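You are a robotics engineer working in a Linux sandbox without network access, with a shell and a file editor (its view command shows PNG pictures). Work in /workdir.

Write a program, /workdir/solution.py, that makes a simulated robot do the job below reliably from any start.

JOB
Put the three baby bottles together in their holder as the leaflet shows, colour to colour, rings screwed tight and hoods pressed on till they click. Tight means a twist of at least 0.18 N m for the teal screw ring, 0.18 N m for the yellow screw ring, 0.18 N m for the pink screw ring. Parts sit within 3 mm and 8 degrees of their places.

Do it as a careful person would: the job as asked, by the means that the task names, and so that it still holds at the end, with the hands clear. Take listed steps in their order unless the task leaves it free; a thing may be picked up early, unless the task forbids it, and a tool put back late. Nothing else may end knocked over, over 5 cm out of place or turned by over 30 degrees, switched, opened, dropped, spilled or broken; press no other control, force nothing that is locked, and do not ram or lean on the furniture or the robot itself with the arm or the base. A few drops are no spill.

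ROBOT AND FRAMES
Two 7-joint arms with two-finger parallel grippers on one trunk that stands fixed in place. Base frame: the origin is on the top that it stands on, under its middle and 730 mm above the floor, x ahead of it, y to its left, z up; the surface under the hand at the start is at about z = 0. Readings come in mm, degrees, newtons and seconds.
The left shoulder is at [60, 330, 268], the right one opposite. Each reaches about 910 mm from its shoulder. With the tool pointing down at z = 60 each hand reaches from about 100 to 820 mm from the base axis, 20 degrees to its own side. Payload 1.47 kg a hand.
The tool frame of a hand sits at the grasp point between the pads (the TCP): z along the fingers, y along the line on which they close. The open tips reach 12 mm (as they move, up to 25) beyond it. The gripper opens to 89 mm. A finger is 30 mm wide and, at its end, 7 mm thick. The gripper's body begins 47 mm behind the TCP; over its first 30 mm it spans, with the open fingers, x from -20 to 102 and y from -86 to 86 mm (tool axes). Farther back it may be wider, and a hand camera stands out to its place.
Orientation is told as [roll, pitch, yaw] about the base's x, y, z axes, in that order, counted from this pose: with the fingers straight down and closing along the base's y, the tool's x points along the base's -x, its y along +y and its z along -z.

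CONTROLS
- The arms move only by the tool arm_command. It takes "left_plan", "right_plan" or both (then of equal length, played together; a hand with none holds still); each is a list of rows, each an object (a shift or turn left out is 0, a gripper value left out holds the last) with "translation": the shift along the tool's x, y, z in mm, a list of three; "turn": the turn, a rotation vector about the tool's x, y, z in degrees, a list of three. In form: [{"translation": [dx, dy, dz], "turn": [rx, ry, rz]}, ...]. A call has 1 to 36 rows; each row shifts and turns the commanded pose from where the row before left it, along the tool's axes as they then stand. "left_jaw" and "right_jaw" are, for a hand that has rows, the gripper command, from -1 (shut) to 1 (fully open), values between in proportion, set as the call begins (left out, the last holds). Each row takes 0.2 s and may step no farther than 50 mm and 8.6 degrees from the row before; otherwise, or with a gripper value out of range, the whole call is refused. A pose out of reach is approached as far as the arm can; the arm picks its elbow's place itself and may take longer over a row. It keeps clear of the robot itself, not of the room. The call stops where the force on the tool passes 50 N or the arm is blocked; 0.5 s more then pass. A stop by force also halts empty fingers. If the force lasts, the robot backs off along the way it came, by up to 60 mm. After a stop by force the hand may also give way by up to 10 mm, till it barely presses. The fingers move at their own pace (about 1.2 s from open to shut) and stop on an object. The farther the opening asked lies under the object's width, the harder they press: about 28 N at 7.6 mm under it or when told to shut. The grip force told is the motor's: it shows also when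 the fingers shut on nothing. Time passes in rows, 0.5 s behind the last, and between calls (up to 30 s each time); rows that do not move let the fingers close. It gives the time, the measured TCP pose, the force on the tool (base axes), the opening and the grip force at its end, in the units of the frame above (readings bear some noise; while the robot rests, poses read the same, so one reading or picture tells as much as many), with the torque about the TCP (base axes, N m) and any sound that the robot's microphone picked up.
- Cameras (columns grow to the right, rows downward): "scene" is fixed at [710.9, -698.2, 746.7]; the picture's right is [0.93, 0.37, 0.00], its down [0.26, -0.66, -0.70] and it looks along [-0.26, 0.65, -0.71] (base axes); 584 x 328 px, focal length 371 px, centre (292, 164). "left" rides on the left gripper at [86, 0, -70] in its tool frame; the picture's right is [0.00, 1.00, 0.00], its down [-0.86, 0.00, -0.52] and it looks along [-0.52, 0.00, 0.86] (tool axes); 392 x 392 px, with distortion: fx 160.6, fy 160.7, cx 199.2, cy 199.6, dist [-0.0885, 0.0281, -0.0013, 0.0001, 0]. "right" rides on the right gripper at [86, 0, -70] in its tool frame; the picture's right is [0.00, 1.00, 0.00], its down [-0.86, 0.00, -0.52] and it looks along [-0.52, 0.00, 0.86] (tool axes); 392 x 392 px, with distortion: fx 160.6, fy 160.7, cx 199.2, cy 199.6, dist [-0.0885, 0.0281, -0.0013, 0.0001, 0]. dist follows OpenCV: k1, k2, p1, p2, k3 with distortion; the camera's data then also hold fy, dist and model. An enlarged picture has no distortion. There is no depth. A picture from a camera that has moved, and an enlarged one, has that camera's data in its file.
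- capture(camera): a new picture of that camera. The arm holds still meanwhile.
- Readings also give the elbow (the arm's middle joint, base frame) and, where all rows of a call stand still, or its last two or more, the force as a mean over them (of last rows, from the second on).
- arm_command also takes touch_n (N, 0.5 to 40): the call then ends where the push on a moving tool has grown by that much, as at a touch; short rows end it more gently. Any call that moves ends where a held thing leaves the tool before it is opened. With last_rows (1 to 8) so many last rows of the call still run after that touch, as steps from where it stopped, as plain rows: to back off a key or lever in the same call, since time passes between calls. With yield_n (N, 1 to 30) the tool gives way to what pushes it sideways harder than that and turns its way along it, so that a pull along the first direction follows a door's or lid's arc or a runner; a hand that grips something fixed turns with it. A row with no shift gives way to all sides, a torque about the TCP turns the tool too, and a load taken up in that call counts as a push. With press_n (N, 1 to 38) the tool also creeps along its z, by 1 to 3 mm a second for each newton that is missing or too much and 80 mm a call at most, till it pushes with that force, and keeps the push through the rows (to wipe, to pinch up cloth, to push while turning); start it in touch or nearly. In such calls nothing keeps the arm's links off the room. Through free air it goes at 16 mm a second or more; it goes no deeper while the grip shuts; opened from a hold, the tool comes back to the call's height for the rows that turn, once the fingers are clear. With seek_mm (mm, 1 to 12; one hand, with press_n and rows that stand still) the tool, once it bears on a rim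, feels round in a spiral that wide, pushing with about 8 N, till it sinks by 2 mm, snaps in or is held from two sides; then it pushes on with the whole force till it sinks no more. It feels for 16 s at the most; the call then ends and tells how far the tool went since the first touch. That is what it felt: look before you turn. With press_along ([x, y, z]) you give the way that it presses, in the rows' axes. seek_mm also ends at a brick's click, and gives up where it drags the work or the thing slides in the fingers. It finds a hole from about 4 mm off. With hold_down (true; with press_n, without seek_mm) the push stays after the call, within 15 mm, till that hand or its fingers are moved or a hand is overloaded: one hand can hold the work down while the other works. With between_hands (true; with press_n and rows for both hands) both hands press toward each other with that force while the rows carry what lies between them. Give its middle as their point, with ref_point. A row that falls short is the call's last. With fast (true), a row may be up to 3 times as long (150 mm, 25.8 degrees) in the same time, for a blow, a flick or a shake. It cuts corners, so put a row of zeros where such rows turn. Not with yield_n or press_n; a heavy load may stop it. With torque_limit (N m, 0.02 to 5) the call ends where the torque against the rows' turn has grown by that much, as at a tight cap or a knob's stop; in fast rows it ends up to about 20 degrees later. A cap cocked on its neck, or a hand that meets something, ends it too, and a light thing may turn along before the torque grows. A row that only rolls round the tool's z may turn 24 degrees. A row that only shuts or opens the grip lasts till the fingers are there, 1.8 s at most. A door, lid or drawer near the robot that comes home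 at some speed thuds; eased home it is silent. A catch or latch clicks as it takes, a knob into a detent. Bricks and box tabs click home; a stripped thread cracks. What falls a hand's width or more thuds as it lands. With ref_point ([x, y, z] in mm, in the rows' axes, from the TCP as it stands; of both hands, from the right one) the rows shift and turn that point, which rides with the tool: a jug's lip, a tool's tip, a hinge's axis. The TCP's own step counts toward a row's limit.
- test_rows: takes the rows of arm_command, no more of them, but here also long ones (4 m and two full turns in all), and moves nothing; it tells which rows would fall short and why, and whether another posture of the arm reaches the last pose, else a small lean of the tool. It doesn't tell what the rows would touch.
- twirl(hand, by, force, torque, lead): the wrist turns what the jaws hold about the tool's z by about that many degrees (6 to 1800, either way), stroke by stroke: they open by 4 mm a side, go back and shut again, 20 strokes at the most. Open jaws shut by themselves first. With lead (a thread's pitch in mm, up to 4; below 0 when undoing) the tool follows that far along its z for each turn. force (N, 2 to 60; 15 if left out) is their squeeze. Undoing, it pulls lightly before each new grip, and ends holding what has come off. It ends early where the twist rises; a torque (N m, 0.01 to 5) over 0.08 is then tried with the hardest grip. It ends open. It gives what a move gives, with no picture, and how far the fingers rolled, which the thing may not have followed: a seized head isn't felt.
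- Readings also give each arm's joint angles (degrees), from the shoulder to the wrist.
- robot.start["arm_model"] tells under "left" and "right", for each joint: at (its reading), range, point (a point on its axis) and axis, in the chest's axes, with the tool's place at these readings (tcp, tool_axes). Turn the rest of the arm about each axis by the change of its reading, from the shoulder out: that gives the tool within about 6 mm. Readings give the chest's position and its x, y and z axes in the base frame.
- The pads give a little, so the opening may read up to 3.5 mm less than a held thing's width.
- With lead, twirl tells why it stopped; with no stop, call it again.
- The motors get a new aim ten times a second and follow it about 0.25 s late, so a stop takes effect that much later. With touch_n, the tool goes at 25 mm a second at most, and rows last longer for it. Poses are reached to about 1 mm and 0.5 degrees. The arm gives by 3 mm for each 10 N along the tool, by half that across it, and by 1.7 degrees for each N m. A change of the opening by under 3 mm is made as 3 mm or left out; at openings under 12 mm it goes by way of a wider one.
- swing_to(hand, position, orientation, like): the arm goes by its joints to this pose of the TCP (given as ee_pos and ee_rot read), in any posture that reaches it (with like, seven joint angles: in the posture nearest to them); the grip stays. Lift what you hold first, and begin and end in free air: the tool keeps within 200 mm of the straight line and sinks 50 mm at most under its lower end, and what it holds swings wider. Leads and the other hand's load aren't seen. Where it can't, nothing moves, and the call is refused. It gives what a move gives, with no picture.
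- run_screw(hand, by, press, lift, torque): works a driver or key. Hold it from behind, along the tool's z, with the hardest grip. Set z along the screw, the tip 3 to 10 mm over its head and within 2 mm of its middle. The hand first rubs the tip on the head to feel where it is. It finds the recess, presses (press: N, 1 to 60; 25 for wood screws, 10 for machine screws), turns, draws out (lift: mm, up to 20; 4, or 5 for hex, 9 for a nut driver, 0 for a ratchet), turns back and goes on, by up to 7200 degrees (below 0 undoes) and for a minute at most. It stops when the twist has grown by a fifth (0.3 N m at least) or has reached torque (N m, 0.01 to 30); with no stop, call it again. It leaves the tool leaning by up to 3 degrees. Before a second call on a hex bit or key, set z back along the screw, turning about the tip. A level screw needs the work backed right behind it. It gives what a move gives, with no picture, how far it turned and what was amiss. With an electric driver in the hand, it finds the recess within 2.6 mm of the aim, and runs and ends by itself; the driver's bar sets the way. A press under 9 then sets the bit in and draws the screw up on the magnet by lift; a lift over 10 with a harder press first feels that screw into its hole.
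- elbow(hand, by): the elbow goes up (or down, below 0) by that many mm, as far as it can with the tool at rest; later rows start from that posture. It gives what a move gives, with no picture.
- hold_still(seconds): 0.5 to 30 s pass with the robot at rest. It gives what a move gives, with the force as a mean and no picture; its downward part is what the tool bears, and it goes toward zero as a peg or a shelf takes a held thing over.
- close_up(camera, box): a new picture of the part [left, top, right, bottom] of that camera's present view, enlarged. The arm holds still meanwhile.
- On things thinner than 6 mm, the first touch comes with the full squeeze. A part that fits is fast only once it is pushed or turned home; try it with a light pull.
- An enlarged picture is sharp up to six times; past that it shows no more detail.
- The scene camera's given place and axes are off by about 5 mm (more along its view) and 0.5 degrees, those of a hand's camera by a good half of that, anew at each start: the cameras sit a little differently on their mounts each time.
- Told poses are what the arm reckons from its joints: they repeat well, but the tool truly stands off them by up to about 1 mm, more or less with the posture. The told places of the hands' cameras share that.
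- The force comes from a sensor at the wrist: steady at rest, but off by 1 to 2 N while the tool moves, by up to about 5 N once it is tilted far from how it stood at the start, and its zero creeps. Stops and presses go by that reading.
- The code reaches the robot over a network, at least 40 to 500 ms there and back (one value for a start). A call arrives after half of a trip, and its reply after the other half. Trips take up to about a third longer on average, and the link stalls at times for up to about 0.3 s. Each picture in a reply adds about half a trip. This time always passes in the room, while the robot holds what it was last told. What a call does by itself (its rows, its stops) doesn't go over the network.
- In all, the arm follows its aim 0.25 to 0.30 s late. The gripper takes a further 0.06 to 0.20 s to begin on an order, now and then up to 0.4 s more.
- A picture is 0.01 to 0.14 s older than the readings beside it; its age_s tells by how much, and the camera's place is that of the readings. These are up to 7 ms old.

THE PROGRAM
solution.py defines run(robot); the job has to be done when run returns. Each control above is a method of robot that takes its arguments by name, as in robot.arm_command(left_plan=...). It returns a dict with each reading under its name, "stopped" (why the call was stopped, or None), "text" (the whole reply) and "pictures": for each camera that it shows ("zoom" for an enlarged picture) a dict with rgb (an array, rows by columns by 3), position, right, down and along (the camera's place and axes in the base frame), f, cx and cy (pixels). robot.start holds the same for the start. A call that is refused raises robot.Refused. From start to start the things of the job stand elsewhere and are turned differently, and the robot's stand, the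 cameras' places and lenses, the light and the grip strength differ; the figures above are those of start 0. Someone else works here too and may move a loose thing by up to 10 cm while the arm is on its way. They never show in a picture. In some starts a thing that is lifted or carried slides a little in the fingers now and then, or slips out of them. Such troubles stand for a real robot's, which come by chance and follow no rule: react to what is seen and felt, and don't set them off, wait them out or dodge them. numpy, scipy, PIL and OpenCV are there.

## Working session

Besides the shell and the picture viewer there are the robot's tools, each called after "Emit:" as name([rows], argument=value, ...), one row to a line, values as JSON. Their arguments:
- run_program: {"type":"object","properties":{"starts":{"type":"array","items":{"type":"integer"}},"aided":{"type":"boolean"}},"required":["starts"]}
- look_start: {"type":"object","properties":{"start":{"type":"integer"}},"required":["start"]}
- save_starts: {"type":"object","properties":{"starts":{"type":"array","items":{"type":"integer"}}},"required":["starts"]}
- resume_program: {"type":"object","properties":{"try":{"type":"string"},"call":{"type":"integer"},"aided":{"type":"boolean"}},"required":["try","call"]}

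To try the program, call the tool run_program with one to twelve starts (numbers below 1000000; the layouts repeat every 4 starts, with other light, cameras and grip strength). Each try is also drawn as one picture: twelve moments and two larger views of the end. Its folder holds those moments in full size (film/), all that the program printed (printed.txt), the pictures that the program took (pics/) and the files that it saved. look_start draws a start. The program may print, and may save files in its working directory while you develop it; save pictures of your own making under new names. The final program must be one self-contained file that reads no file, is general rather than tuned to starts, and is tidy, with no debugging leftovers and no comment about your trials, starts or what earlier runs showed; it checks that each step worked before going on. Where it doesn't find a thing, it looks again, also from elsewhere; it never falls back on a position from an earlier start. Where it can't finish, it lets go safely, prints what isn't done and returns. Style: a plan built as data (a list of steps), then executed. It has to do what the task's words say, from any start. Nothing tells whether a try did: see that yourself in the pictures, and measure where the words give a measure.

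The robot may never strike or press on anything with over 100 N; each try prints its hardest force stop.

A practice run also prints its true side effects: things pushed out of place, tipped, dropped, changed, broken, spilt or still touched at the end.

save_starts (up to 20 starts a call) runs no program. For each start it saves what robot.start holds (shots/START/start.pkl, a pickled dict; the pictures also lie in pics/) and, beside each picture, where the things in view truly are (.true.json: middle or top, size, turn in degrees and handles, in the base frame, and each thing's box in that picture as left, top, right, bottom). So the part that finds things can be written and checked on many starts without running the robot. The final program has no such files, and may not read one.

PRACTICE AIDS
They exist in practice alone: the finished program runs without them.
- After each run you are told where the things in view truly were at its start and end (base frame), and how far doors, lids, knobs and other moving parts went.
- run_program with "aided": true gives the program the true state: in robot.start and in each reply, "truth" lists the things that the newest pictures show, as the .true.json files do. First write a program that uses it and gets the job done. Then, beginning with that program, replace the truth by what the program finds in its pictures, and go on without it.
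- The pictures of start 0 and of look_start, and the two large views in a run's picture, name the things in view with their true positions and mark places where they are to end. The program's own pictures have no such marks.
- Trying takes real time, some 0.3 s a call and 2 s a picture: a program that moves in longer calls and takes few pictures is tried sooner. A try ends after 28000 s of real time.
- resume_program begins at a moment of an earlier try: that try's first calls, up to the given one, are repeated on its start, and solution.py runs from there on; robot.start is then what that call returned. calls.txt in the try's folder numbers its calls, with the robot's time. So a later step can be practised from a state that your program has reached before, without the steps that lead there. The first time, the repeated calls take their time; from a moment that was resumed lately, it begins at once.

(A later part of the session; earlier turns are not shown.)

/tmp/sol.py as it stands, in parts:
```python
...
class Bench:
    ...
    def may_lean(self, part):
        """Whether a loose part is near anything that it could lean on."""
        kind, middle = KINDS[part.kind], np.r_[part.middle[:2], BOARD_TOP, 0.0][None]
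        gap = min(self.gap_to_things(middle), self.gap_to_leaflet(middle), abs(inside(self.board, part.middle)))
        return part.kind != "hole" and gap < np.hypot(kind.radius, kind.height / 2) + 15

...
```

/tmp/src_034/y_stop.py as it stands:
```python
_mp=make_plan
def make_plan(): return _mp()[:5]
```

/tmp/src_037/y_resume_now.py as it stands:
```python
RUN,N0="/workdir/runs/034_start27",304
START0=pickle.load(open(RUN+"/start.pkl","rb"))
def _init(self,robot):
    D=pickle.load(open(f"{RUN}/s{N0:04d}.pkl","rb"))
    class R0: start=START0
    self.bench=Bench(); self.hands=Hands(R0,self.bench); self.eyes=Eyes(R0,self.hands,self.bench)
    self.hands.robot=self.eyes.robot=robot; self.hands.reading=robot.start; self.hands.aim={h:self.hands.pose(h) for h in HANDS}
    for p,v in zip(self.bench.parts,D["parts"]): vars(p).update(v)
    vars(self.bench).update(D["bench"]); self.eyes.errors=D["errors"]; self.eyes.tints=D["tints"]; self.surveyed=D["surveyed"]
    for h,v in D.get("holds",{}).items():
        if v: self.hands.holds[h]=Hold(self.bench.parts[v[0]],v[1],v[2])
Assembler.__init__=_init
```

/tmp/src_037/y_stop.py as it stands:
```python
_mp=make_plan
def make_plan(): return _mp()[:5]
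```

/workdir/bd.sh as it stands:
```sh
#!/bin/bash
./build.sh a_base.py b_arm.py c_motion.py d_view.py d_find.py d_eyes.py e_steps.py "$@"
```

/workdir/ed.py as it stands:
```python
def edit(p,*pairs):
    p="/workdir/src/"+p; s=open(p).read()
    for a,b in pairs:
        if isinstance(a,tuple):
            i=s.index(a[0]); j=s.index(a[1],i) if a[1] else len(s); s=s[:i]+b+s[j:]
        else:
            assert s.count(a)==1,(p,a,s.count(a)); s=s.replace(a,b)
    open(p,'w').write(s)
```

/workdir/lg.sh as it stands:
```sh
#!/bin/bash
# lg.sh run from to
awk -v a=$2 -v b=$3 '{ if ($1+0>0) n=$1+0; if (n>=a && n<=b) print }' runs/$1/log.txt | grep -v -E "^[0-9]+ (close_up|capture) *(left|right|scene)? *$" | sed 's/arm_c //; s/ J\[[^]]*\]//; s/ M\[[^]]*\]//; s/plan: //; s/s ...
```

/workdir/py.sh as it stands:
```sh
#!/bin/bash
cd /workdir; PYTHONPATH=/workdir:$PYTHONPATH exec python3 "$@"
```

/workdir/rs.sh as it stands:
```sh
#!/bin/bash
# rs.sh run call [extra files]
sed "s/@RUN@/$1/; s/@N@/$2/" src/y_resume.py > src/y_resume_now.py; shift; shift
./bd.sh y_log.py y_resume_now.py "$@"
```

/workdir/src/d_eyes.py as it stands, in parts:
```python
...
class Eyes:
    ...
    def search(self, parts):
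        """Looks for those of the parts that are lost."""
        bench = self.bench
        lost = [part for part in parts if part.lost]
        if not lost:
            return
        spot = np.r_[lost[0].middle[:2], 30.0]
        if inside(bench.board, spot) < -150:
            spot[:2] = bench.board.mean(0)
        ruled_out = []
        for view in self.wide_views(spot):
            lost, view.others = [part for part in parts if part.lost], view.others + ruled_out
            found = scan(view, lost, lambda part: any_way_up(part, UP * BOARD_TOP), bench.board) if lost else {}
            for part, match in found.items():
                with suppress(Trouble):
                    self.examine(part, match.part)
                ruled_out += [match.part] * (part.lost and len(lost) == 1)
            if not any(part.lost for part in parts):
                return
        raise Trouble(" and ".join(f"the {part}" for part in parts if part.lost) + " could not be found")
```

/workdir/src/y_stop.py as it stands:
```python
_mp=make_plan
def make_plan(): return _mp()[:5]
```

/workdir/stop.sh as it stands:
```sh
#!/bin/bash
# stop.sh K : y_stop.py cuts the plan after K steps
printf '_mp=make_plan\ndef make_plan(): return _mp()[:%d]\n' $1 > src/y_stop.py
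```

Emit:
run_program(starts=[30,31,32,33,34,35,36,37], aided=true)

```text
start 30: the program crashed; ended at 98 s after 66 calls; force stops 0; side effects: none; picture: runs/037_start30/film.png
truly, at the start (base frame, mm): bottle holder middle [404.0, -66.0, 26.0], turned 135.0 degrees; teal vented bottle middle [577.0, -317.0, 57.0], turned 135.0 degrees; vent tube middle [595.0, -180.0, 43.0], turned 135.0 degrees; bottle nipple middle [200.0, 34.0, 29.0], turned 135.0 degrees; yellow vented bottle middle [637.0, -378.0, 57.0], turned 135.0 degrees; vent tube middle [655.0, -240.0, 43.0], turned 135.0 degrees; bottle nipple middle [140.0, 94.0, 29.0], turned 135.0 degrees; pink vented bottle middle [517.0, -257.0, 57.0], turned 135.0 degrees; vent tube middle [715.0, -300.0, 43.0], turned 135.0 degrees; bottle nipple middle [80.0, 154.0, 29.0], turned 135.0 degrees; teal screw ring middle [140.0, 214.0, 20.0], turned 45.0 degrees; teal bottle hood middle [324.0, 157.0, 33.0], turned 45.0 degrees; yellow screw ring middle [260.0, 94.0, 20.0], turned 45.0 degrees; yellow bottle hood middle [264.0, 217.0, 33.0], turned 45.0 degrees; pink screw ring middle [200.0, 154.0, 20.0], turned 45.0 degrees; pink bottle hood middle [204.0, 278.0, 33.0], turned 45.0 degrees
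truly, at the end (base frame, mm): bottle holder middle [404.0, -66.0, 26.0], turned 135.0 degrees; teal vented bottle middle [465.0, -127.0, 63.0], turned 150.0 degrees; vent tube middle [595.0, -180.0, 43.0], turned 135.0 degrees; bottle nipple middle [200.0, 34.0, 29.0], turned 135.0 degrees; yellow vented bottle middle [471.0, -422.0, 26.0], turned 135.0 degrees; vent tube middle [655.0, -240.0, 43.0], turned 135.0 degrees; bottle nipple middle [140.0, 94.0, 29.0], turned 135.0 degrees; pink vented bottle middle [517.0, -257.0, 57.0], turned 135.0 degrees; vent tube middle [715.0, -300.0, 43.0], turned 135.0 degrees; bottle nipple middle [80.0, 154.0, 29.0], turned 135.0 degrees; teal screw ring middle [140.0, 214.0, 20.0], turned 45.0 degrees; teal bottle hood middle [324.0, 157.0, 33.0], turned 45.0 degrees; yellow screw ring middle [260.0, 94.0, 20.0], turned 45.0 degrees; yellow bottle hood middle [264.0, 217.0, 33.0], turned 45.0 degrees; pink screw ring middle [200.0, 154.0, 20.0], turned 45.0 degrees; pink bottle hood middle [204.0, 278.0, 33.0], turned 45.0 degrees
[66 97] real: 127 s, cpu 22 s
Traceback (most recent call last):
  File "solution.py", line 2226, in run
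    try: _run(LOG)
         ~~~~^^^^^
  File "solution.py", line 2129, in run
    assembler.recover()
    ~~~~~~~~~~~~~~~~~^^
  File "solution.py", line 2077, in recover
    self.eyes.search(bench.parts)
    ~~~~~~~~~~~~~~~~^^^^^^^^^^^^^
  File "solution.py", line 1639, in search
    self.examine(part, match.part)
    ~~~~~~~~~~~~^^^^^^^^^^^^^^^^^^
  File "solution.py", line 1616, in examine
    for poses_at, doubt in [(any_way_up, 0.0)] + [(leaning, 0.2)] * bench.may_lean(seen):
                                                 ~~~~~~~~~~~~~~~~~^~~~~~~~~~~~~~~~~~~~~~
TypeError: can't multiply sequence by non-int of type 'numpy.bool'

start 31: the program crashed; ended at 221 s after 124 calls; force stops 0; side effects: none; picture: runs/037_start31/film.png
truly, at the start (base frame, mm): bottle holder middle [443.0, 129.0, 26.0], turned 89.0 degrees; teal vented bottle middle [383.0, -170.0, 57.0], turned 89.0 degrees; vent tube middle [494.0, -87.0, 43.0], turned 89.0 degrees; bottle nipple middle [371.0, 345.0, 29.0], turned 89.0 degrees; yellow vented bottle middle [382.0, -255.0, 57.0], turned 89.0 degrees; vent tube middle [493.0, -172.0, 43.0], turned 89.0 degrees; bottle nipple middle [373.0, 430.0, 29.0], turned 89.0 degrees; pink vented bottle middle [384.0, -85.0, 57.0], turned 89.0 degrees; vent tube middle [492.0, -257.0, 43.0], turned 89.0 degrees; bottle nipple middle [374.0, 515.0, 29.0], turned 89.0 degrees; teal screw ring middle [459.0, 514.0, 20.0], turned -1.0 degrees; teal bottle hood middle [546.0, 343.0, 33.0], turned -1.0 degrees; yellow screw ring middle [456.0, 344.0, 20.0], turned -1.0 degrees; yellow bottle hood middle [548.0, 428.0, 33.0], turned -1.0 degrees; pink screw ring middle [458.0, 429.0, 20.0], turned -1.0 degrees; pink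 bottle hood middle [549.0, 513.0, 33.0], turned -1.0 degrees
truly, at the end (base frame, mm): bottle holder middle [443.0, 129.0, 26.0], turned 89.0 degrees; teal vented bottle middle [442.0, 44.0, 63.0], turned 134.0 degrees; vent tube middle [442.0, 44.0, 85.0], turned 134.0 degrees; bottle nipple middle [371.0, 345.0, 29.0], turned 89.0 degrees; yellow vented bottle middle [442.0, 130.0, 63.0], turned 149.0 degrees; vent tube middle [401.0, -280.0, 22.0], turned 118.0 degrees; bottle nipple middle [373.0, 430.0, 29.0], turned 89.0 degrees; pink vented bottle middle [444.0, 216.0, 63.0], turned 89.0 degrees; vent tube middle [492.0, -257.0, 43.0], turned 89.0 degrees; bottle nipple middle [374.0, 515.0, 29.0], turned 89.0 degrees; teal screw ring middle [459.0, 514.0, 20.0], turned -1.0 degrees; teal bottle hood middle [546.0, 343.0, 33.0], turned -1.0 degrees; yellow screw ring middle [456.0, 344.0, 20.0], turned -1.0 degrees; yellow bottle hood middle [548.0, 428.0, 33.0], turned -1.0 degrees; pink screw ring middle [458.0, 429.0, 20.0], turned -1.0 degrees; pink bottle hood middle [549.0, 513.0, 33.0], turned -1.0 degrees
[124 220] real: 255 s, cpu 27 s
Traceback (most recent call last):
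  File "solution.py", line 2226, in run
    try: _run(LOG)
         ~~~~^^^^^
  File "solution.py", line 2129, in run
    assembler.recover()
    ~~~~~~~~~~~~~~~~~^^
  File "solution.py", line 2077, in recover
    self.eyes.search(bench.parts)
    ~~~~~~~~~~~~~~~~^^^^^^^^^^^^^
  File "solution.py", line 1639, in search
    self.examine(part, match.part)
    ~~~~~~~~~~~~^^^^^^^^^^^^^^^^^^
  File "solution.py", line 1616, in examine
    for poses_at, doubt in [(any_way_up, 0.0)] + [(leaning, 0.2)] * bench.may_lean(seen):
                                                 ~~~~~~~~~~~~~~~~~^~~~~~~~~~~~~~~~~~~~~~
TypeError: can't multiply sequence by non-int of type 'numpy.bool'

start 32: the program crashed; ended at 109 s after 66 calls; force stops 0; side effects: none; picture: runs/037_start32/film.png
truly, at the start (base frame, mm): bottle holder middle [439.0, -38.0, 26.0], turned 90.0 degrees; teal vented bottle middle [382.0, -337.0, 57.0], turned 90.0 degrees; vent tube middle [492.0, -253.0, 43.0], turned 90.0 degrees; bottle nipple middle [365.0, 178.0, 29.0], turned 90.0 degrees; yellow vented bottle middle [381.0, -422.0, 57.0], turned 90.0 degrees; vent tube middle [492.0, -338.0, 43.0], turned 90.0 degrees; bottle nipple middle [366.0, 263.0, 29.0], turned 90.0 degrees; pink vented bottle middle [382.0, -252.0, 57.0], turned 90.0 degrees; vent tube middle [491.0, -423.0, 43.0], turned 90.0 degrees; bottle nipple middle [366.0, 348.0, 29.0], turned 90.0 degrees; teal screw ring middle [451.0, 347.0, 20.0], turned 0.0 degrees; teal bottle hood middle [540.0, 176.0, 33.0], turned 0.0 degrees; yellow screw ring middle [450.0, 177.0, 20.0], turned 0.0 degrees; yellow bottle hood middle [541.0, 261.0, 33.0], turned 0.0 degrees; pink screw ring middle [451.0, 262.0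, 20.0], turned 0.0 degrees; pink bottle hood middle [541.0, 346.0, 33.0], turned 0.0 degrees
truly, at the end (base frame, mm): bottle holder middle [439.0, -38.0, 26.0], turned 90.0 degrees; teal vented bottle middle [439.0, -125.0, 63.0], turned 74.0 degrees; vent tube middle [492.0, -253.0, 43.0], turned 90.0 degrees; bottle nipple middle [365.0, 178.0, 29.0], turned 90.0 degrees; yellow vented bottle middle [349.0, -345.0, 57.0], turned -42.0 degrees; vent tube middle [492.0, -338.0, 43.0], turned 90.0 degrees; bottle nipple middle [366.0, 263.0, 29.0], turned 90.0 degrees; pink vented bottle middle [382.0, -252.0, 57.0], turned 90.0 degrees; vent tube middle [491.0, -423.0, 43.0], turned 90.0 degrees; bottle nipple middle [366.0, 348.0, 29.0], turned 90.0 degrees; teal screw ring middle [451.0, 347.0, 20.0], turned 0.0 degrees; teal bottle hood middle [540.0, 176.0, 33.0], turned 0.0 degrees; yellow screw ring middle [450.0, 177.0, 20.0], turned 0.0 degrees; yellow bottle hood middle [541.0, 261.0, 33.0], turned 0.0 degrees; pink screw ring middle [451.0, 262.0, 20.0], turned 0.0 degrees; pink bottle hood middle [541.0, 346.0, 33.0], turned 0.0 degrees
[66 108] real: 129 s, cpu 19 s
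Traceback (most recent call last):
  File "solution.py", line 2226, in run
    try: _run(LOG)
         ~~~~^^^^^
  File "solution.py", line 2129, in run
    assembler.recover()
    ~~~~~~~~~~~~~~~~~^^
  File "solution.py", line 2077, in recover
    self.eyes.search(bench.parts)
    ~~~~~~~~~~~~~~~~^^^^^^^^^^^^^
  File "solution.py", line 1639, in search
    self.examine(part, match.part)
    ~~~~~~~~~~~~^^^^^^^^^^^^^^^^^^
  File "solution.py", line 1616, in examine
    for poses_at, doubt in [(any_way_up, 0.0)] + [(leaning, 0.2)] * bench.may_lean(seen):
                                                 ~~~~~~~~~~~~~~~~~^~~~~~~~~~~~~~~~~~~~~~
TypeError: can't multiply sequence by non-int of type 'numpy.bool'

start 33: the program crashed; ended at 273 s after 153 calls; force stops 0; side effects: none; picture: runs/037_start33/film.png
truly, at the start (base frame, mm): bottle holder middle [431.0, 17.0, 26.0], turned 91.0 degrees; teal vented bottle middle [379.0, -283.0, 57.0], turned 91.0 degrees; vent tube middle [489.0, -197.0, 43.0], turned 91.0 degrees; bottle nipple middle [354.0, 232.0, 29.0], turned 91.0 degrees; yellow vented bottle middle [380.0, -368.0, 57.0], turned 91.0 degrees; vent tube middle [489.0, -282.0, 43.0], turned 91.0 degrees; bottle nipple middle [353.0, 317.0, 29.0], turned 91.0 degrees; pink vented bottle middle [379.0, -198.0, 57.0], turned 91.0 degrees; vent tube middle [490.0, -367.0, 43.0], turned 91.0 degrees; bottle nipple middle [352.0, 402.0, 29.0], turned 91.0 degrees; teal screw ring middle [437.0, 402.0, 20.0], turned 1.0 degrees; teal bottle hood middle [529.0, 233.0, 33.0], turned 1.0 degrees; yellow screw ring middle [439.0, 232.0, 20.0], turned 1.0 degrees; yellow bottle hood middle [528.0, 318.0, 33.0], turned 1.0 degrees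; pink screw ring middle [438.0, 317.0, 20.0], turned 1.0 degrees; pink bottle hood middle [527.0, 403.0, 33.0], turned 1.0 degrees
truly, at the end (base frame, mm): bottle holder middle [431.0, 17.0, 26.0], turned 91.0 degrees; teal vented bottle middle [432.0, -69.0, 63.0], turned 76.0 degrees; vent tube middle [433.0, -69.0, 85.0], turned 120.0 degrees; bottle nipple middle [354.0, 232.0, 29.0], turned 91.0 degrees; yellow vented bottle middle [431.0, 17.0, 63.0], turned 76.0 degrees; vent tube middle [431.0, 16.0, 85.0], turned 106.0 degrees; bottle nipple middle [353.0, 317.0, 29.0], turned 91.0 degrees; pink vented bottle middle [431.0, 104.0, 63.0], turned 150.0 degrees; vent tube middle [442.0, 65.0, 56.0], turned 95.0 degrees; bottle nipple middle [352.0, 402.0, 29.0], turned 91.0 degrees; teal screw ring middle [437.0, 402.0, 20.0], turned 1.0 degrees; teal bottle hood middle [529.0, 233.0, 33.0], turned 1.0 degrees; yellow screw ring middle [439.0, 232.0, 20.0], turned 1.0 degrees; yellow bottle hood middle [528.0, 318.0, 33.0], turned 1.0 degrees; pink screw ring middle [438.0, 317.0, 20.0], turned 1.0 degrees; pink bottle hood middle [527.0, 403.0, 33.0], turned 1.0 degrees
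[137 240] Trouble: the right hand stopped: stopped (right hand): the held thing left the tool; the commanded pose is now the measured one.
[153 272] real: 311 s, cpu 29 s
Traceback (most recent call last):
  File "solution.py", line 2226, in run
    try: _run(LOG)
         ~~~~^^^^^
  File "solution.py", line 2129, in run
    assembler.recover()
    ~~~~~~~~~~~~~~~~~^^
  File "solution.py", line 2077, in recover
    self.eyes.search(bench.parts)
    ~~~~~~~~~~~~~~~~^^^^^^^^^^^^^
  File "solution.py", line 1639, in search
    self.examine(part, match.part)
    ~~~~~~~~~~~~^^^^^^^^^^^^^^^^^^
  File "solution.py", line 1616, in examine
    for poses_at, doubt in [(any_way_up, 0.0)] + [(leaning, 0.2)] * bench.may_lean(seen):
                                                 ~~~~~~~~~~~~~~~~~^~~~~~~~~~~~~~~~~~~~~~
TypeError: can't multiply sequence by non-int of type 'numpy.bool'

start 34: the program crashed; ended at 87 s after 54 calls; force stops 0; side effects: none; picture: runs/037_start34/film.png
truly, at the start (base frame, mm): bottle holder middle [404.0, -66.0, 26.0], turned 135.0 degrees; teal vented bottle middle [577.0, -317.0, 57.0], turned 135.0 degrees; vent tube middle [595.0, -180.0, 43.0], turned 135.0 degrees; bottle nipple middle [200.0, 34.0, 29.0], turned 135.0 degrees; yellow vented bottle middle [637.0, -378.0, 57.0], turned 135.0 degrees; vent tube middle [655.0, -240.0, 43.0], turned 135.0 degrees; bottle nipple middle [140.0, 94.0, 29.0], turned 135.0 degrees; pink vented bottle middle [517.0, -257.0, 57.0], turned 135.0 degrees; vent tube middle [715.0, -300.0, 43.0], turned 135.0 degrees; bottle nipple middle [80.0, 154.0, 29.0], turned 135.0 degrees; teal screw ring middle [140.0, 214.0, 20.0], turned 45.0 degrees; teal bottle hood middle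 [324.0, 157.0, 33.0], turned 45.0 degrees; yellow screw ring middle [260.0, 94.0, 20.0], turned 45.0 degrees; yellow bottle hood middle [264.0, 217.0, 33.0], turned 45.0 degrees; pink screw ring middle [200.0, 154.0, 20.0], turned 45.0 degrees; pink bottle hood middle [204.0, 278.0, 33.0], turned 45.0 degrees
truly, at the end (base frame, mm): bottle holder middle [404.0, -66.0, 26.0], turned 135.0 degrees; teal vented bottle middle [311.0, -135.0, 57.0], turned -15.0 degrees; vent tube middle [595.0, -180.0, 43.0], turned 135.0 degrees; bottle nipple middle [200.0, 34.0, 29.0], turned 135.0 degrees; yellow vented bottle middle [637.0, -378.0, 57.0], turned 135.0 degrees; vent tube middle [655.0, -240.0, 43.0], turned 135.0 degrees; bottle nipple middle [140.0, 94.0, 29.0], turned 135.0 degrees; pink vented bottle middle [517.0, -257.0, 57.0], turned 135.0 degrees; vent tube middle [715.0, -300.0, 43.0], turned 135.0 degrees; bottle nipple middle [80.0, 154.0, 29.0], turned 135.0 degrees; teal screw ring middle [140.0, 214.0, 20.0], turned 45.0 degrees; teal bottle hood middle [324.0, 157.0, 33.0], turned 45.0 degrees; yellow screw ring middle [260.0, 94.0, 20.0], turned 45.0 degrees; yellow bottle hood middle [264.0, 217.0, 33.0], turned 45.0 degrees; pink screw ring middle [200.0, 154.0, 20.0], turned 45.0 degrees; pink bottle hood middle [204.0, 278.0, 33.0], turned 45.0 degrees
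[54 87] real: 117 s, cpu 21 s
Traceback (most recent call last):
  File "solution.py", line 2226, in run
    try: _run(LOG)
         ~~~~^^^^^
  File "solution.py", line 2129, in run
    assembler.recover()
    ~~~~~~~~~~~~~~~~~^^
  File "solution.py", line 2077, in recover
    self.eyes.search(bench.parts)
    ~~~~~~~~~~~~~~~~^^^^^^^^^^^^^
  File "solution.py", line 1639, in search
    self.examine(part, match.part)
    ~~~~~~~~~~~~^^^^^^^^^^^^^^^^^^
  File "solution.py", line 1616, in examine
    for poses_at, doubt in [(any_way_up, 0.0)] + [(leaning, 0.2)] * bench.may_lean(seen):
                                                 ~~~~~~~~~~~~~~~~~^~~~~~~~~~~~~~~~~~~~~~
TypeError: can't multiply sequence by non-int of type 'numpy.bool'

start 35: the program crashed; ended at 142 s after 91 calls; force stops 0; side effects: none; picture: runs/037_start35/film.png
truly, at the start (base frame, mm): bottle holder middle [443.0, 129.0, 26.0], turned 89.0 degrees; teal vented bottle middle [383.0, -170.0, 57.0], turned 89.0 degrees; vent tube middle [494.0, -87.0, 43.0], turned 89.0 degrees; bottle nipple middle [371.0, 345.0, 29.0], turned 89.0 degrees; yellow vented bottle middle [382.0, -255.0, 57.0], turned 89.0 degrees; vent tube middle [493.0, -172.0, 43.0], turned 89.0 degrees; bottle nipple middle [373.0, 430.0, 29.0], turned 89.0 degrees; pink vented bottle middle [384.0, -85.0, 57.0], turned 89.0 degrees; vent tube middle [492.0, -257.0, 43.0], turned 89.0 degrees; bottle nipple middle [374.0, 515.0, 29.0], turned 89.0 degrees; teal screw ring middle [459.0, 514.0, 20.0], turned -1.0 degrees; teal bottle hood middle [546.0, 343.0, 33.0], turned -1.0 degrees; yellow screw ring middle [456.0, 344.0, 20.0], turned -1.0 degrees; yellow bottle hood middle [548.0,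 428.0, 33.0], turned -1.0 degrees; pink screw ring middle [458.0, 429.0, 20.0], turned -1.0 degrees; pink bottle hood middle [549.0, 513.0, 33.0], turned -1.0 degrees
truly, at the end (base frame, mm): bottle holder middle [443.0, 129.0, 26.0], turned 89.0 degrees; teal vented bottle middle [441.0, 44.0, 63.0], turned 134.0 degrees; vent tube middle [494.0, -87.0, 43.0], turned 89.0 degrees; bottle nipple middle [371.0, 345.0, 29.0], turned 89.0 degrees; yellow vented bottle middle [443.0, 130.0, 63.0], turned 150.0 degrees; vent tube middle [493.0, -172.0, 43.0], turned 89.0 degrees; pink vented bottle middle [533.0, 38.0, 57.0], turned -13.0 degrees; vent tube middle [492.0, -257.0, 43.0], turned 89.0 degrees; teal bottle hood middle [546.0, 343.0, 33.0], turned -1.0 degrees; yellow screw ring middle [456.0, 344.0, 20.0], turned -1.0 degrees; yellow bottle hood middle [548.0, 428.0, 33.0], turned -1.0 degrees; pink bottle hood middle [549.0, 513.0, 33.0], turned -1.0 degrees; grey project board middle [483.0, 129.0, 23.0], turned 89.0 degrees; baby bottle leaflet middle [171.0, -24.0, 133.0], turned 94.0 degrees; toddler t-shirt middle [342.0, -538.0, 35.0], its own corners (two of the hem, then the upper outer ends) [[435.0, -514.0, 4.0], [342.0, -508.0, 1.0], [266.0, -473.0, 3.0], [374.0, -634.0, 1.0]], the middle of its top edge [251.0, -579.0, 9.0], 22% lying open
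[91 142] real: 176 s, cpu 28 s
Traceback (most recent call last):
  File "solution.py", line 2226, in run
    try: _run(LOG)
         ~~~~^^^^^
  File "solution.py", line 2129, in run
    assembler.recover()
    ~~~~~~~~~~~~~~~~~^^
  File "solution.py", line 2077, in recover
    self.eyes.search(bench.parts)
    ~~~~~~~~~~~~~~~~^^^^^^^^^^^^^
  File "solution.py", line 1639, in search
    self.examine(part, match.part)
    ~~~~~~~~~~~~^^^^^^^^^^^^^^^^^^
  File "solution.py", line 1616, in examine
    for poses_at, doubt in [(any_way_up, 0.0)] + [(leaning, 0.2)] * bench.may_lean(seen):
                                                 ~~~~~~~~~~~~~~~~~^~~~~~~~~~~~~~~~~~~~~~
TypeError: can't multiply sequence by non-int of type 'numpy.bool'

start 36: the program crashed; ended at 194 s after 130 calls; force stops 0; side effects: none; picture: runs/037_start36/film.png
truly, at the start (base frame, mm): bottle holder middle [439.0, -38.0, 26.0], turned 90.0 degrees; teal vented bottle middle [382.0, -337.0, 57.0], turned 90.0 degrees; vent tube middle [492.0, -253.0, 43.0], turned 90.0 degrees; bottle nipple middle [365.0, 178.0, 29.0], turned 90.0 degrees; yellow vented bottle middle [381.0, -422.0, 57.0], turned 90.0 degrees; vent tube middle [492.0, -338.0, 43.0], turned 90.0 degrees; bottle nipple middle [366.0, 263.0, 29.0], turned 90.0 degrees; pink vented bottle middle [382.0, -252.0, 57.0], turned 90.0 degrees; vent tube middle [491.0, -423.0, 43.0], turned 90.0 degrees; bottle nipple middle [366.0, 348.0, 29.0], turned 90.0 degrees; teal screw ring middle [451.0, 347.0, 20.0], turned 0.0 degrees; teal bottle hood middle [540.0, 176.0, 33.0], turned 0.0 degrees; yellow screw ring middle [450.0, 177.0, 20.0], turned 0.0 degrees; yellow bottle hood middle [541.0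, 261.0, 33.0], turned 0.0 degrees; pink screw ring middle [451.0, 262.0, 20.0], turned 0.0 degrees; pink bottle hood middle [541.0, 346.0, 33.0], turned 0.0 degrees
truly, at the end (base frame, mm): bottle holder middle [439.0, -38.0, 26.0], turned 90.0 degrees; teal vented bottle middle [438.0, -125.0, 63.0], turned 74.0 degrees; vent tube middle [439.0, -124.0, 85.0], turned 67.0 degrees; bottle nipple middle [365.0, 178.0, 29.0], turned 90.0 degrees; yellow vented bottle middle [439.0, -38.0, 63.0], turned 120.0 degrees; vent tube middle [670.0, -107.0, 34.0], turned -172.0 degrees; bottle nipple middle [366.0, 263.0, 29.0], turned 90.0 degrees; pink vented bottle middle [440.0, 47.0, 63.0], turned 90.0 degrees; vent tube middle [491.0, -423.0, 43.0], turned 90.0 degrees; teal bottle hood middle [540.0, 176.0, 33.0], turned 0.0 degrees; yellow screw ring middle [450.0, 177.0, 20.0], turned 0.0 degrees; yellow bottle hood middle [541.0, 261.0, 33.0], turned 0.0 degrees; pink bottle hood middle [541.0, 346.0, 33.0], turned 0.0 degrees; grey project board middle [479.0, -38.0, 23.0], turned 90.0 degrees
[130 193] real: 232 s, cpu 27 s
Traceback (most recent call last):
  File "solution.py", line 2226, in run
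    try: _run(LOG)
         ~~~~^^^^^
  File "solution.py", line 2129, in run
    assembler.recover()
    ~~~~~~~~~~~~~~~~~^^
  File "solution.py", line 2077, in recover
    self.eyes.search(bench.parts)
    ~~~~~~~~~~~~~~~~^^^^^^^^^^^^^
  File "solution.py", line 1639, in search
    self.examine(part, match.part)
    ~~~~~~~~~~~~^^^^^^^^^^^^^^^^^^
  File "solution.py", line 1616, in examine
    for poses_at, doubt in [(any_way_up, 0.0)] + [(leaning, 0.2)] * bench.may_lean(seen):
                                                 ~~~~~~~~~~~~~~~~~^~~~~~~~~~~~~~~~~~~~~~
TypeError: can't multiply sequence by non-int of type 'numpy.bool'

start 37: the program crashed; ended at 70 s after 45 calls; force stops 0; side effects: none; picture: runs/037_start37/film.png
truly, at the start (base frame, mm): bottle holder middle [431.0, 17.0, 26.0], turned 91.0 degrees; teal vented bottle middle [379.0, -283.0, 57.0], turned 91.0 degrees; vent tube middle [489.0, -197.0, 43.0], turned 91.0 degrees; bottle nipple middle [354.0, 232.0, 29.0], turned 91.0 degrees; yellow vented bottle middle [380.0, -368.0, 57.0], turned 91.0 degrees; vent tube middle [489.0, -282.0, 43.0], turned 91.0 degrees; bottle nipple middle [353.0, 317.0, 29.0], turned 91.0 degrees; pink vented bottle middle [379.0, -198.0, 57.0], turned 91.0 degrees; vent tube middle [490.0, -367.0, 43.0], turned 91.0 degrees; bottle nipple middle [352.0, 402.0, 29.0], turned 91.0 degrees; teal screw ring middle [437.0, 402.0, 20.0], turned 1.0 degrees; teal bottle hood middle [529.0, 233.0, 33.0], turned 1.0 degrees; yellow screw ring middle [439.0, 232.0, 20.0], turned 1.0 degrees; yellow bottle hood middle [528.0, 318.0, 33.0], turned 1.0 degrees; pink screw ring middle [438.0, 317.0, 20.0], turned 1.0 degrees; pink bottle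 hood middle [527.0, 403.0, 33.0], turned 1.0 degrees
truly, at the end (base frame, mm): bottle holder middle [431.0, 17.0, 26.0], turned 91.0 degrees; teal vented bottle middle [328.0, -252.0, 57.0], turned -71.0 degrees; vent tube middle [489.0, -197.0, 43.0], turned 91.0 degrees; bottle nipple middle [354.0, 232.0, 29.0], turned 91.0 degrees; yellow vented bottle middle [380.0, -368.0, 57.0], turned 91.0 degrees; vent tube middle [489.0, -282.0, 43.0], turned 91.0 degrees; bottle nipple middle [353.0, 317.0, 29.0], turned 91.0 degrees; pink vented bottle middle [379.0, -198.0, 57.0], turned 91.0 degrees; vent tube middle [490.0, -367.0, 43.0], turned 91.0 degrees; bottle nipple middle [352.0, 402.0, 29.0], turned 91.0 degrees; teal screw ring middle [437.0, 402.0, 20.0], turned 1.0 degrees; teal bottle hood middle [529.0, 233.0, 33.0], turned 1.0 degrees; yellow screw ring middle [439.0, 232.0, 20.0], turned 1.0 degrees; yellow bottle hood middle [528.0, 318.0, 33.0], turned 1.0 degrees; pink screw ring middle [438.0, 317.0, 20.0], turned 1.0 degrees; pink bottle hood middle [527.0, 403.0, 33.0], turned 1.0 degrees
[45 70] real: 86 s, cpu 16 s
Traceback (most recent call last):
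  File "solution.py", line 2226, in run
    try: _run(LOG)
         ~~~~^^^^^
  File "solution.py", line 2129, in run
    assembler.recover()
    ~~~~~~~~~~~~~~~~~^^
  File "solution.py", line 2077, in recover
    self.eyes.search(bench.parts)
    ~~~~~~~~~~~~~~~~^^^^^^^^^^^^^
  File "solution.py", line 1639, in search
    self.examine(part, match.part)
    ~~~~~~~~~~~~^^^^^^^^^^^^^^^^^^
  File "solution.py", line 1616, in examine
    for poses_at, doubt in [(any_way_up, 0.0)] + [(leaning, 0.2)] * bench.may_lean(seen):
                                                 ~~~~~~~~~~~~~~~~~^~~~~~~~~~~~~~~~~~~~~~
TypeError: can't multiply sequence by non-int of type 'numpy.bool'
```

```bash
cd /workdir; cat > /tmp/e.py <<'EOF'
from ed import edit
edit("d_eyes.py",
 ('''        for poses_at, doubt in [(any_way_up, 0.0)] + [(leaning, 0.2)] * bench.may_lean(seen):
            if match.merit < 1.7:
''','''        for poses_at, doubt in ((any_way_up, 0.0), (leaning, 0.2)):
            if match.merit < 1.7 and (poses_at is any_way_up or bench.may_lean(seen)):
'''),
 ('''                ruled_out += [match.part] * (part.lost and len(lost) == 1)
''','''                if part.lost and len(lost) == 1:
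                    ruled_out.append(match.part)
'''))
EOF
./py.sh /tmp/e.py; ./lg.sh 037_start33 125 153 | cut -c1-150; ls runs/037_start33/s*.pkl
```

```text
125 [220] r {1} p[432.1,17.3,167.5] r[-0.1,0.0,-120.0] F[-0.1,-0.3,0.1] w55.7 g0.0  
   fit_seated vent yellow m 2.60 at [431.9, 16.4, 50.6] tilt 0 az 21 err [-0.0, 0.4, -0.9] true tilt 0 yaw 106.0
## Next: put a vent into the pink bottle.
127 [224] r swing  p[439.4,-355.3,122.8] r[-0.1,-0.1,165.0] F[-0.3,-0.3,-0.2] w55.7 g0.0  
   fit_resting vent pink m 2.60 at [490.5, -366.5, 9.0] tilt 0 az -159 err [0.5, 0.5, -0.5] true tilt 0 yaw 91.0
129 [227] r {2,jaw: 56} p[489.7,-366.2,122.8] r[-0.1,-0.1,165.0] F[-0.4,-0.1,-0.2] w55.7 g0.2  
130 [229] r {4,touch_n: 5} p[489.8,-367.1,92.5] r[-0.1,-0.1,165.0] F[-0.3,-0.3,0.0] w55.7 g0.0  
   fit_resting vent pink m 2.40 at [490.9, -366.7, 8.9] tilt 0 az -176 err [0.9, 0.3, -0.6] true tilt 0 yaw 91.0
132 [231] r {1} p[490.9,-366.0,92.7] r[-0.1,-0.1,165.0] F[-0.1,-0.3,-0.2] w55.7 g0.1  
133 [233] r {1,jaw: 31} p[491.0,-366.1,92.8] r[-0.1,-0.1,165.0] F[-0.2,-0.3,0.0] w38.7 g26.5  
134 [235] r {2} p[490.7,-366.2,168.8] r[-0.1,-0.1,165.0] F[-0.1,-0.2,-0.4] w38.7 g27.0  
   fit_held vent pink m 1.97 at [490.0, -366.1, 84.1] tilt 1 az 49 err [-0.7, 0.4, -1.4] true tilt 1 yaw 91.0
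136 [238] r swing  p[491.0,-366.0,220.0] r[-0.1,0.0,165.0] F[-0.3,-0.4,-0.3] w38.7 g26.9  
137 [240] r swing  p[405.8,60.3,223.9] r[-1.1,0.4,-119.7] F[-0.1,-0.4,-0.2] w30.7 g0.0 stopped (right hand): the held thing left the tool
## Trouble: the right hand stopped: stopped (right hand): the held thing left the tool
138 [242] r {4} p[406.2,59.9,224.0] r[-1.1,0.4,-119.7] F[-0.1,-0.1,-0.3] w30.7 g0.1  
139 [243] r {1,jaw: 50} p[406.2,59.9,224.0] r[-1.1,0.4,-119.7] F[-0.1,-0.3,-0.3] w49.9 g0.1  
140 [245] r swing  p[453.9,39.2,329.7] r[0.0,0.1,-135.1] F[-0.2,-0.3,-0.3] w49.9 g0.1
142 [249] r swing  p[595.6,-315.6,347.1] r[6.0,1.3,-176.7] F[-0.2,0.0,-0.6] w49.9 g0.0  
143 [251] l swing  p[401.6,7.5,329.3] r[0.4,-0.1,15.0] F[-0.1,0.5,-0.3] w88.8 g0.0
   fit_resting bottle teal m 1.69 at [434.4, -68.1, 15.0] tilt 0 az -173 err [2.4, 0.9, 0.0] true tilt 0 yaw 76.0
   fit_resting bottle yellow m 1.69 at [433.0, 17.6, 15.0] tilt 0 az -122 err [2.0, 0.6, 0.0] true tilt 0 yaw 76.0
   fit_resting bottle pink m 1.72 at [432.6, 104.5, 15.1] tilt 0 az 136 err [1.6, 0.5, 0.1] true tilt 0 yaw 150.0
145 [255] l swing  p[567.7,498.8,352.0] r[-0.9,-7.0,99.5] F[0.4,0.0,-0.6] w88.8 g0.0  
146 [258] r swing  p[425.7,108.2,200.0] r[-0.1,0.1,150.2] F[-0.2,-0.2,-0.4] w49.9 g0.0  
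   fit_seated vent pink m 0.00 at [433.9, 103.9, 48.3] tilt 2 az -160 err [-9.1, 38.5, 25.8] true tilt 75 yaw 95.0
148 [264] r swing  p[411.0,81.6,300.0] r[-0.1,0.1,-105.2] F[-0.1,-0.1,-0.5] w49.9 g0.0
   fit_resting nipple teal m 2.47 at [355.4, 231.1, 9.2] tilt 0 az -123 err [1.4, -0.9, -0.3] true tilt 0 yaw 91.0
   fit_resting ring yellow m 2.10 at [440.0, 231.7, 9.3] tilt 0 az -157 err [1.0, -0.3, -0.2] true tilt 0 yaw 1.0
   scan for 1 found 1 ['vent pink [447.0, 53.0, 22.0] tilt 76 m 0.80']
151 [269] r swing  p[434.0,-338.5,374.4] r[-9.9,1.6,-153.5] F[-0.4,-0.1,0.0] w49.9 g0.1  
152 [272] l swing  p[459.8,64.9,173.2] r[0.0,0.1,45.0] F[0.3,-0.2,0.0] w88.8 g0.1  
## real: 311 s, cpu 29 s
runs/037_start33/s0000.pkl
runs/037_start33/s0023.pkl
runs/037_start33/s0045.pkl
runs/037_start33/s0064.pkl
runs/037_start33/s0084.pkl
runs/037_start33/s0103.pkl
runs/037_start33/s0126.pkl
runs/037_start33/start.pkl
```

View /workdir/runs/037_start33/film.png

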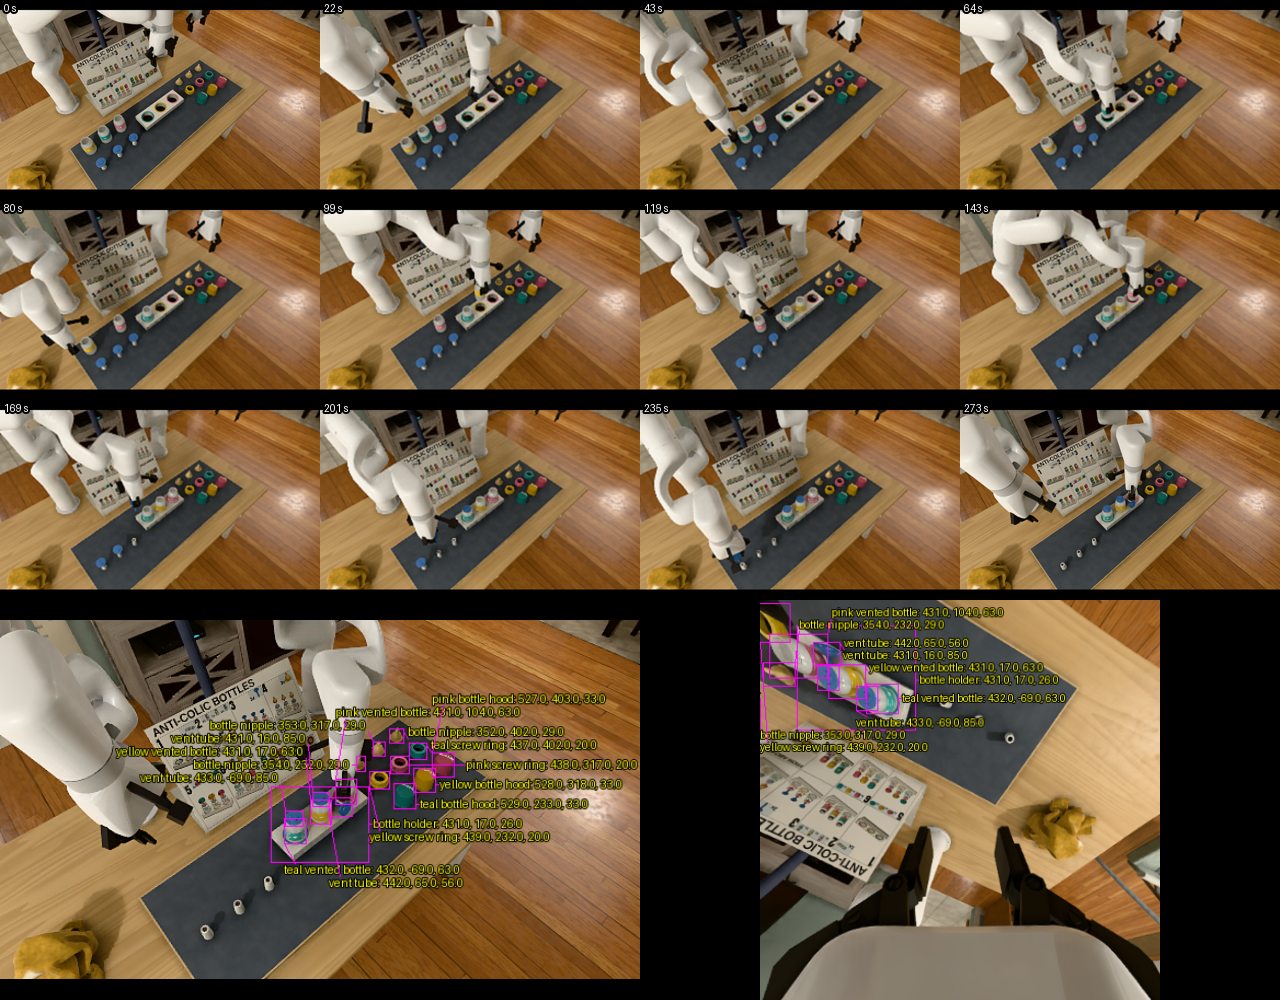

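```bash
cd /workdir; ./stop.sh 7; ./rs.sh 037_start33 126 y_stop.py
```

```text
(no output)
```

Emit:
resume_program(try="runs/037_start33", call=126, aided=true)

```text
start 33: the program ran to its end; ended at 373 s after 69 calls; force stops 0; side effects: none; picture: runs/038_start33/film.png
truly, at the start (base frame, mm): bottle holder middle [431.0, 17.0, 26.0], turned 91.0 degrees; teal vented bottle middle [379.0, -283.0, 57.0], turned 91.0 degrees; vent tube middle [489.0, -197.0, 43.0], turned 91.0 degrees; bottle nipple middle [354.0, 232.0, 29.0], turned 91.0 degrees; yellow vented bottle middle [380.0, -368.0, 57.0], turned 91.0 degrees; vent tube middle [489.0, -282.0, 43.0], turned 91.0 degrees; bottle nipple middle [353.0, 317.0, 29.0], turned 91.0 degrees; pink vented bottle middle [379.0, -198.0, 57.0], turned 91.0 degrees; vent tube middle [490.0, -367.0, 43.0], turned 91.0 degrees; bottle nipple middle [352.0, 402.0, 29.0], turned 91.0 degrees; teal screw ring middle [437.0, 402.0, 20.0], turned 1.0 degrees; teal bottle hood middle [529.0, 233.0, 33.0], turned 1.0 degrees; yellow screw ring middle [439.0, 232.0, 20.0], turned 1.0 degrees; yellow bottle hood middle [528.0, 318.0, 33.0], turned 1.0 degrees; pink screw ring middle [438.0, 317.0, 20.0], turned 1.0 degrees; pink bottle hood middle [527.0, 403.0, 33.0], turned 1.0 degrees
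truly, at the end (base frame, mm): bottle holder middle [431.0, 17.0, 26.0], turned 91.0 degrees; teal vented bottle middle [432.0, -69.0, 63.0], turned 76.0 degrees; vent tube middle [433.0, -69.0, 85.0], turned 120.0 degrees; bottle nipple middle [354.0, 232.0, 29.0], turned 91.0 degrees; yellow vented bottle middle [431.0, 17.0, 63.0], turned 76.0 degrees; vent tube middle [432.0, 16.0, 85.0], turned 106.0 degrees; bottle nipple middle [353.0, 317.0, 29.0], turned 91.0 degrees; pink vented bottle middle [431.0, 104.0, 63.0], turned 150.0 degrees; vent tube middle [431.0, 104.0, 85.0], turned 141.0 degrees; bottle nipple middle [352.0, 402.0, 29.0], turned 91.0 degrees; teal screw ring middle [437.0, 402.0, 20.0], turned 1.0 degrees; teal bottle hood middle [529.0, 233.0, 33.0], turned 1.0 degrees; yellow screw ring middle [439.0, 232.0, 20.0], turned 1.0 degrees; yellow bottle hood middle [528.0, 318.0, 33.0], turned 1.0 degrees; pink screw ring middle [438.0, 317.0, 20.0], turned 1.0 degrees; pink bottle hood middle [527.0, 403.0, 33.0], turned 1.0 degrees
[136 239] Trouble: the right hand stopped: stopped (right hand): the held thing left the tool; the commanded pose is now the measured one.
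[195 373] All three bottles are put together.
[195 373] real: 171 s, cpu 20 s
```

```bash
cd /workdir; ./ev.sh 038_start33 136 200 130 | grep -v "resting \(bottle\|nipple\|ring\)"; ./bd.sh y_log.py y_lay.py
```

```text
136 136 [239] r swing p[403.8,61.2,224.2] r[-0.2,0.0,-119.5] F[-0.3,-0.2,-0.2] w30.4 g0.1 stopped (right hand): the held thing lef
136 ## Trouble: the right hand stopped: stopped (right hand): the held thing left the tool.
146 seated vent pink m 0.00 at [432.5, 106.0, 47.7] tilt 2 az -118 err [-0.0, 89.1, -3.8] true tilt 0 yaw 106.0
150 scan for 1 found 1 ['vent pink [289.0, 22.0, 42.0] tilt 0 m 0.44']
153 fallen vent pink m 0.94 at [283.9, 22.3, 67.0] tilt 180 az 114 err [5.9, -0.7, -1.5] true tilt 166 yaw 64.0
153 fallen vent pink m 2.39 at [272.0, 22.6, 67.1] tilt 167 az 1 err [1.6, -0.2, -0.5] true tilt 166 yaw 64.0
153 ## Next: put a vent into the pink bottle.
156 resting vent pink m 2.14 at [272.7, 24.8, 67.2] tilt 167 az -1 err [2.1, 1.6, -0.5] true tilt 166 yaw 64.0
161 held vent pink m 0.75 at [278.8, 31.8, 113.5] tilt 162 az -82 err [4.2, -0.7, 3.7] true tilt 174 yaw 71.0
171 fallen vent pink m 1.77 at [566.2, 85.8, 12.7] tilt 75 az 89 err [0.8, 2.1, -0.5] true tilt 75 yaw -122.0
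171 ## Next: put a vent into the pink bottle.
173 resting vent pink m 1.81 at [566.6, 85.6, 13.5] tilt 75 az 90 err [0.8, 2.0, -0.0] true tilt 75 yaw -122.0
178 held vent pink m 2.67 at [567.0, 85.3, 159.4] tilt 76 az 89 err [1.4, 1.8, -0.3] true tilt 75 yaw -123.0
182 held vent pink m 2.47 at [431.9, 106.8, 138.7] tilt 0 az 52 err [1.0, 0.9, 0.2] true tilt 0 yaw 141.0
191 seated vent pink m 2.48 at [432.1, 104.7, 50.8] tilt 0 az -78 err [1.1, 0.6, -0.7] true tilt 0 yaw 141.0
195 ## All three bottles are put together.
195 ## real: 171 s, cpu 20 s
```

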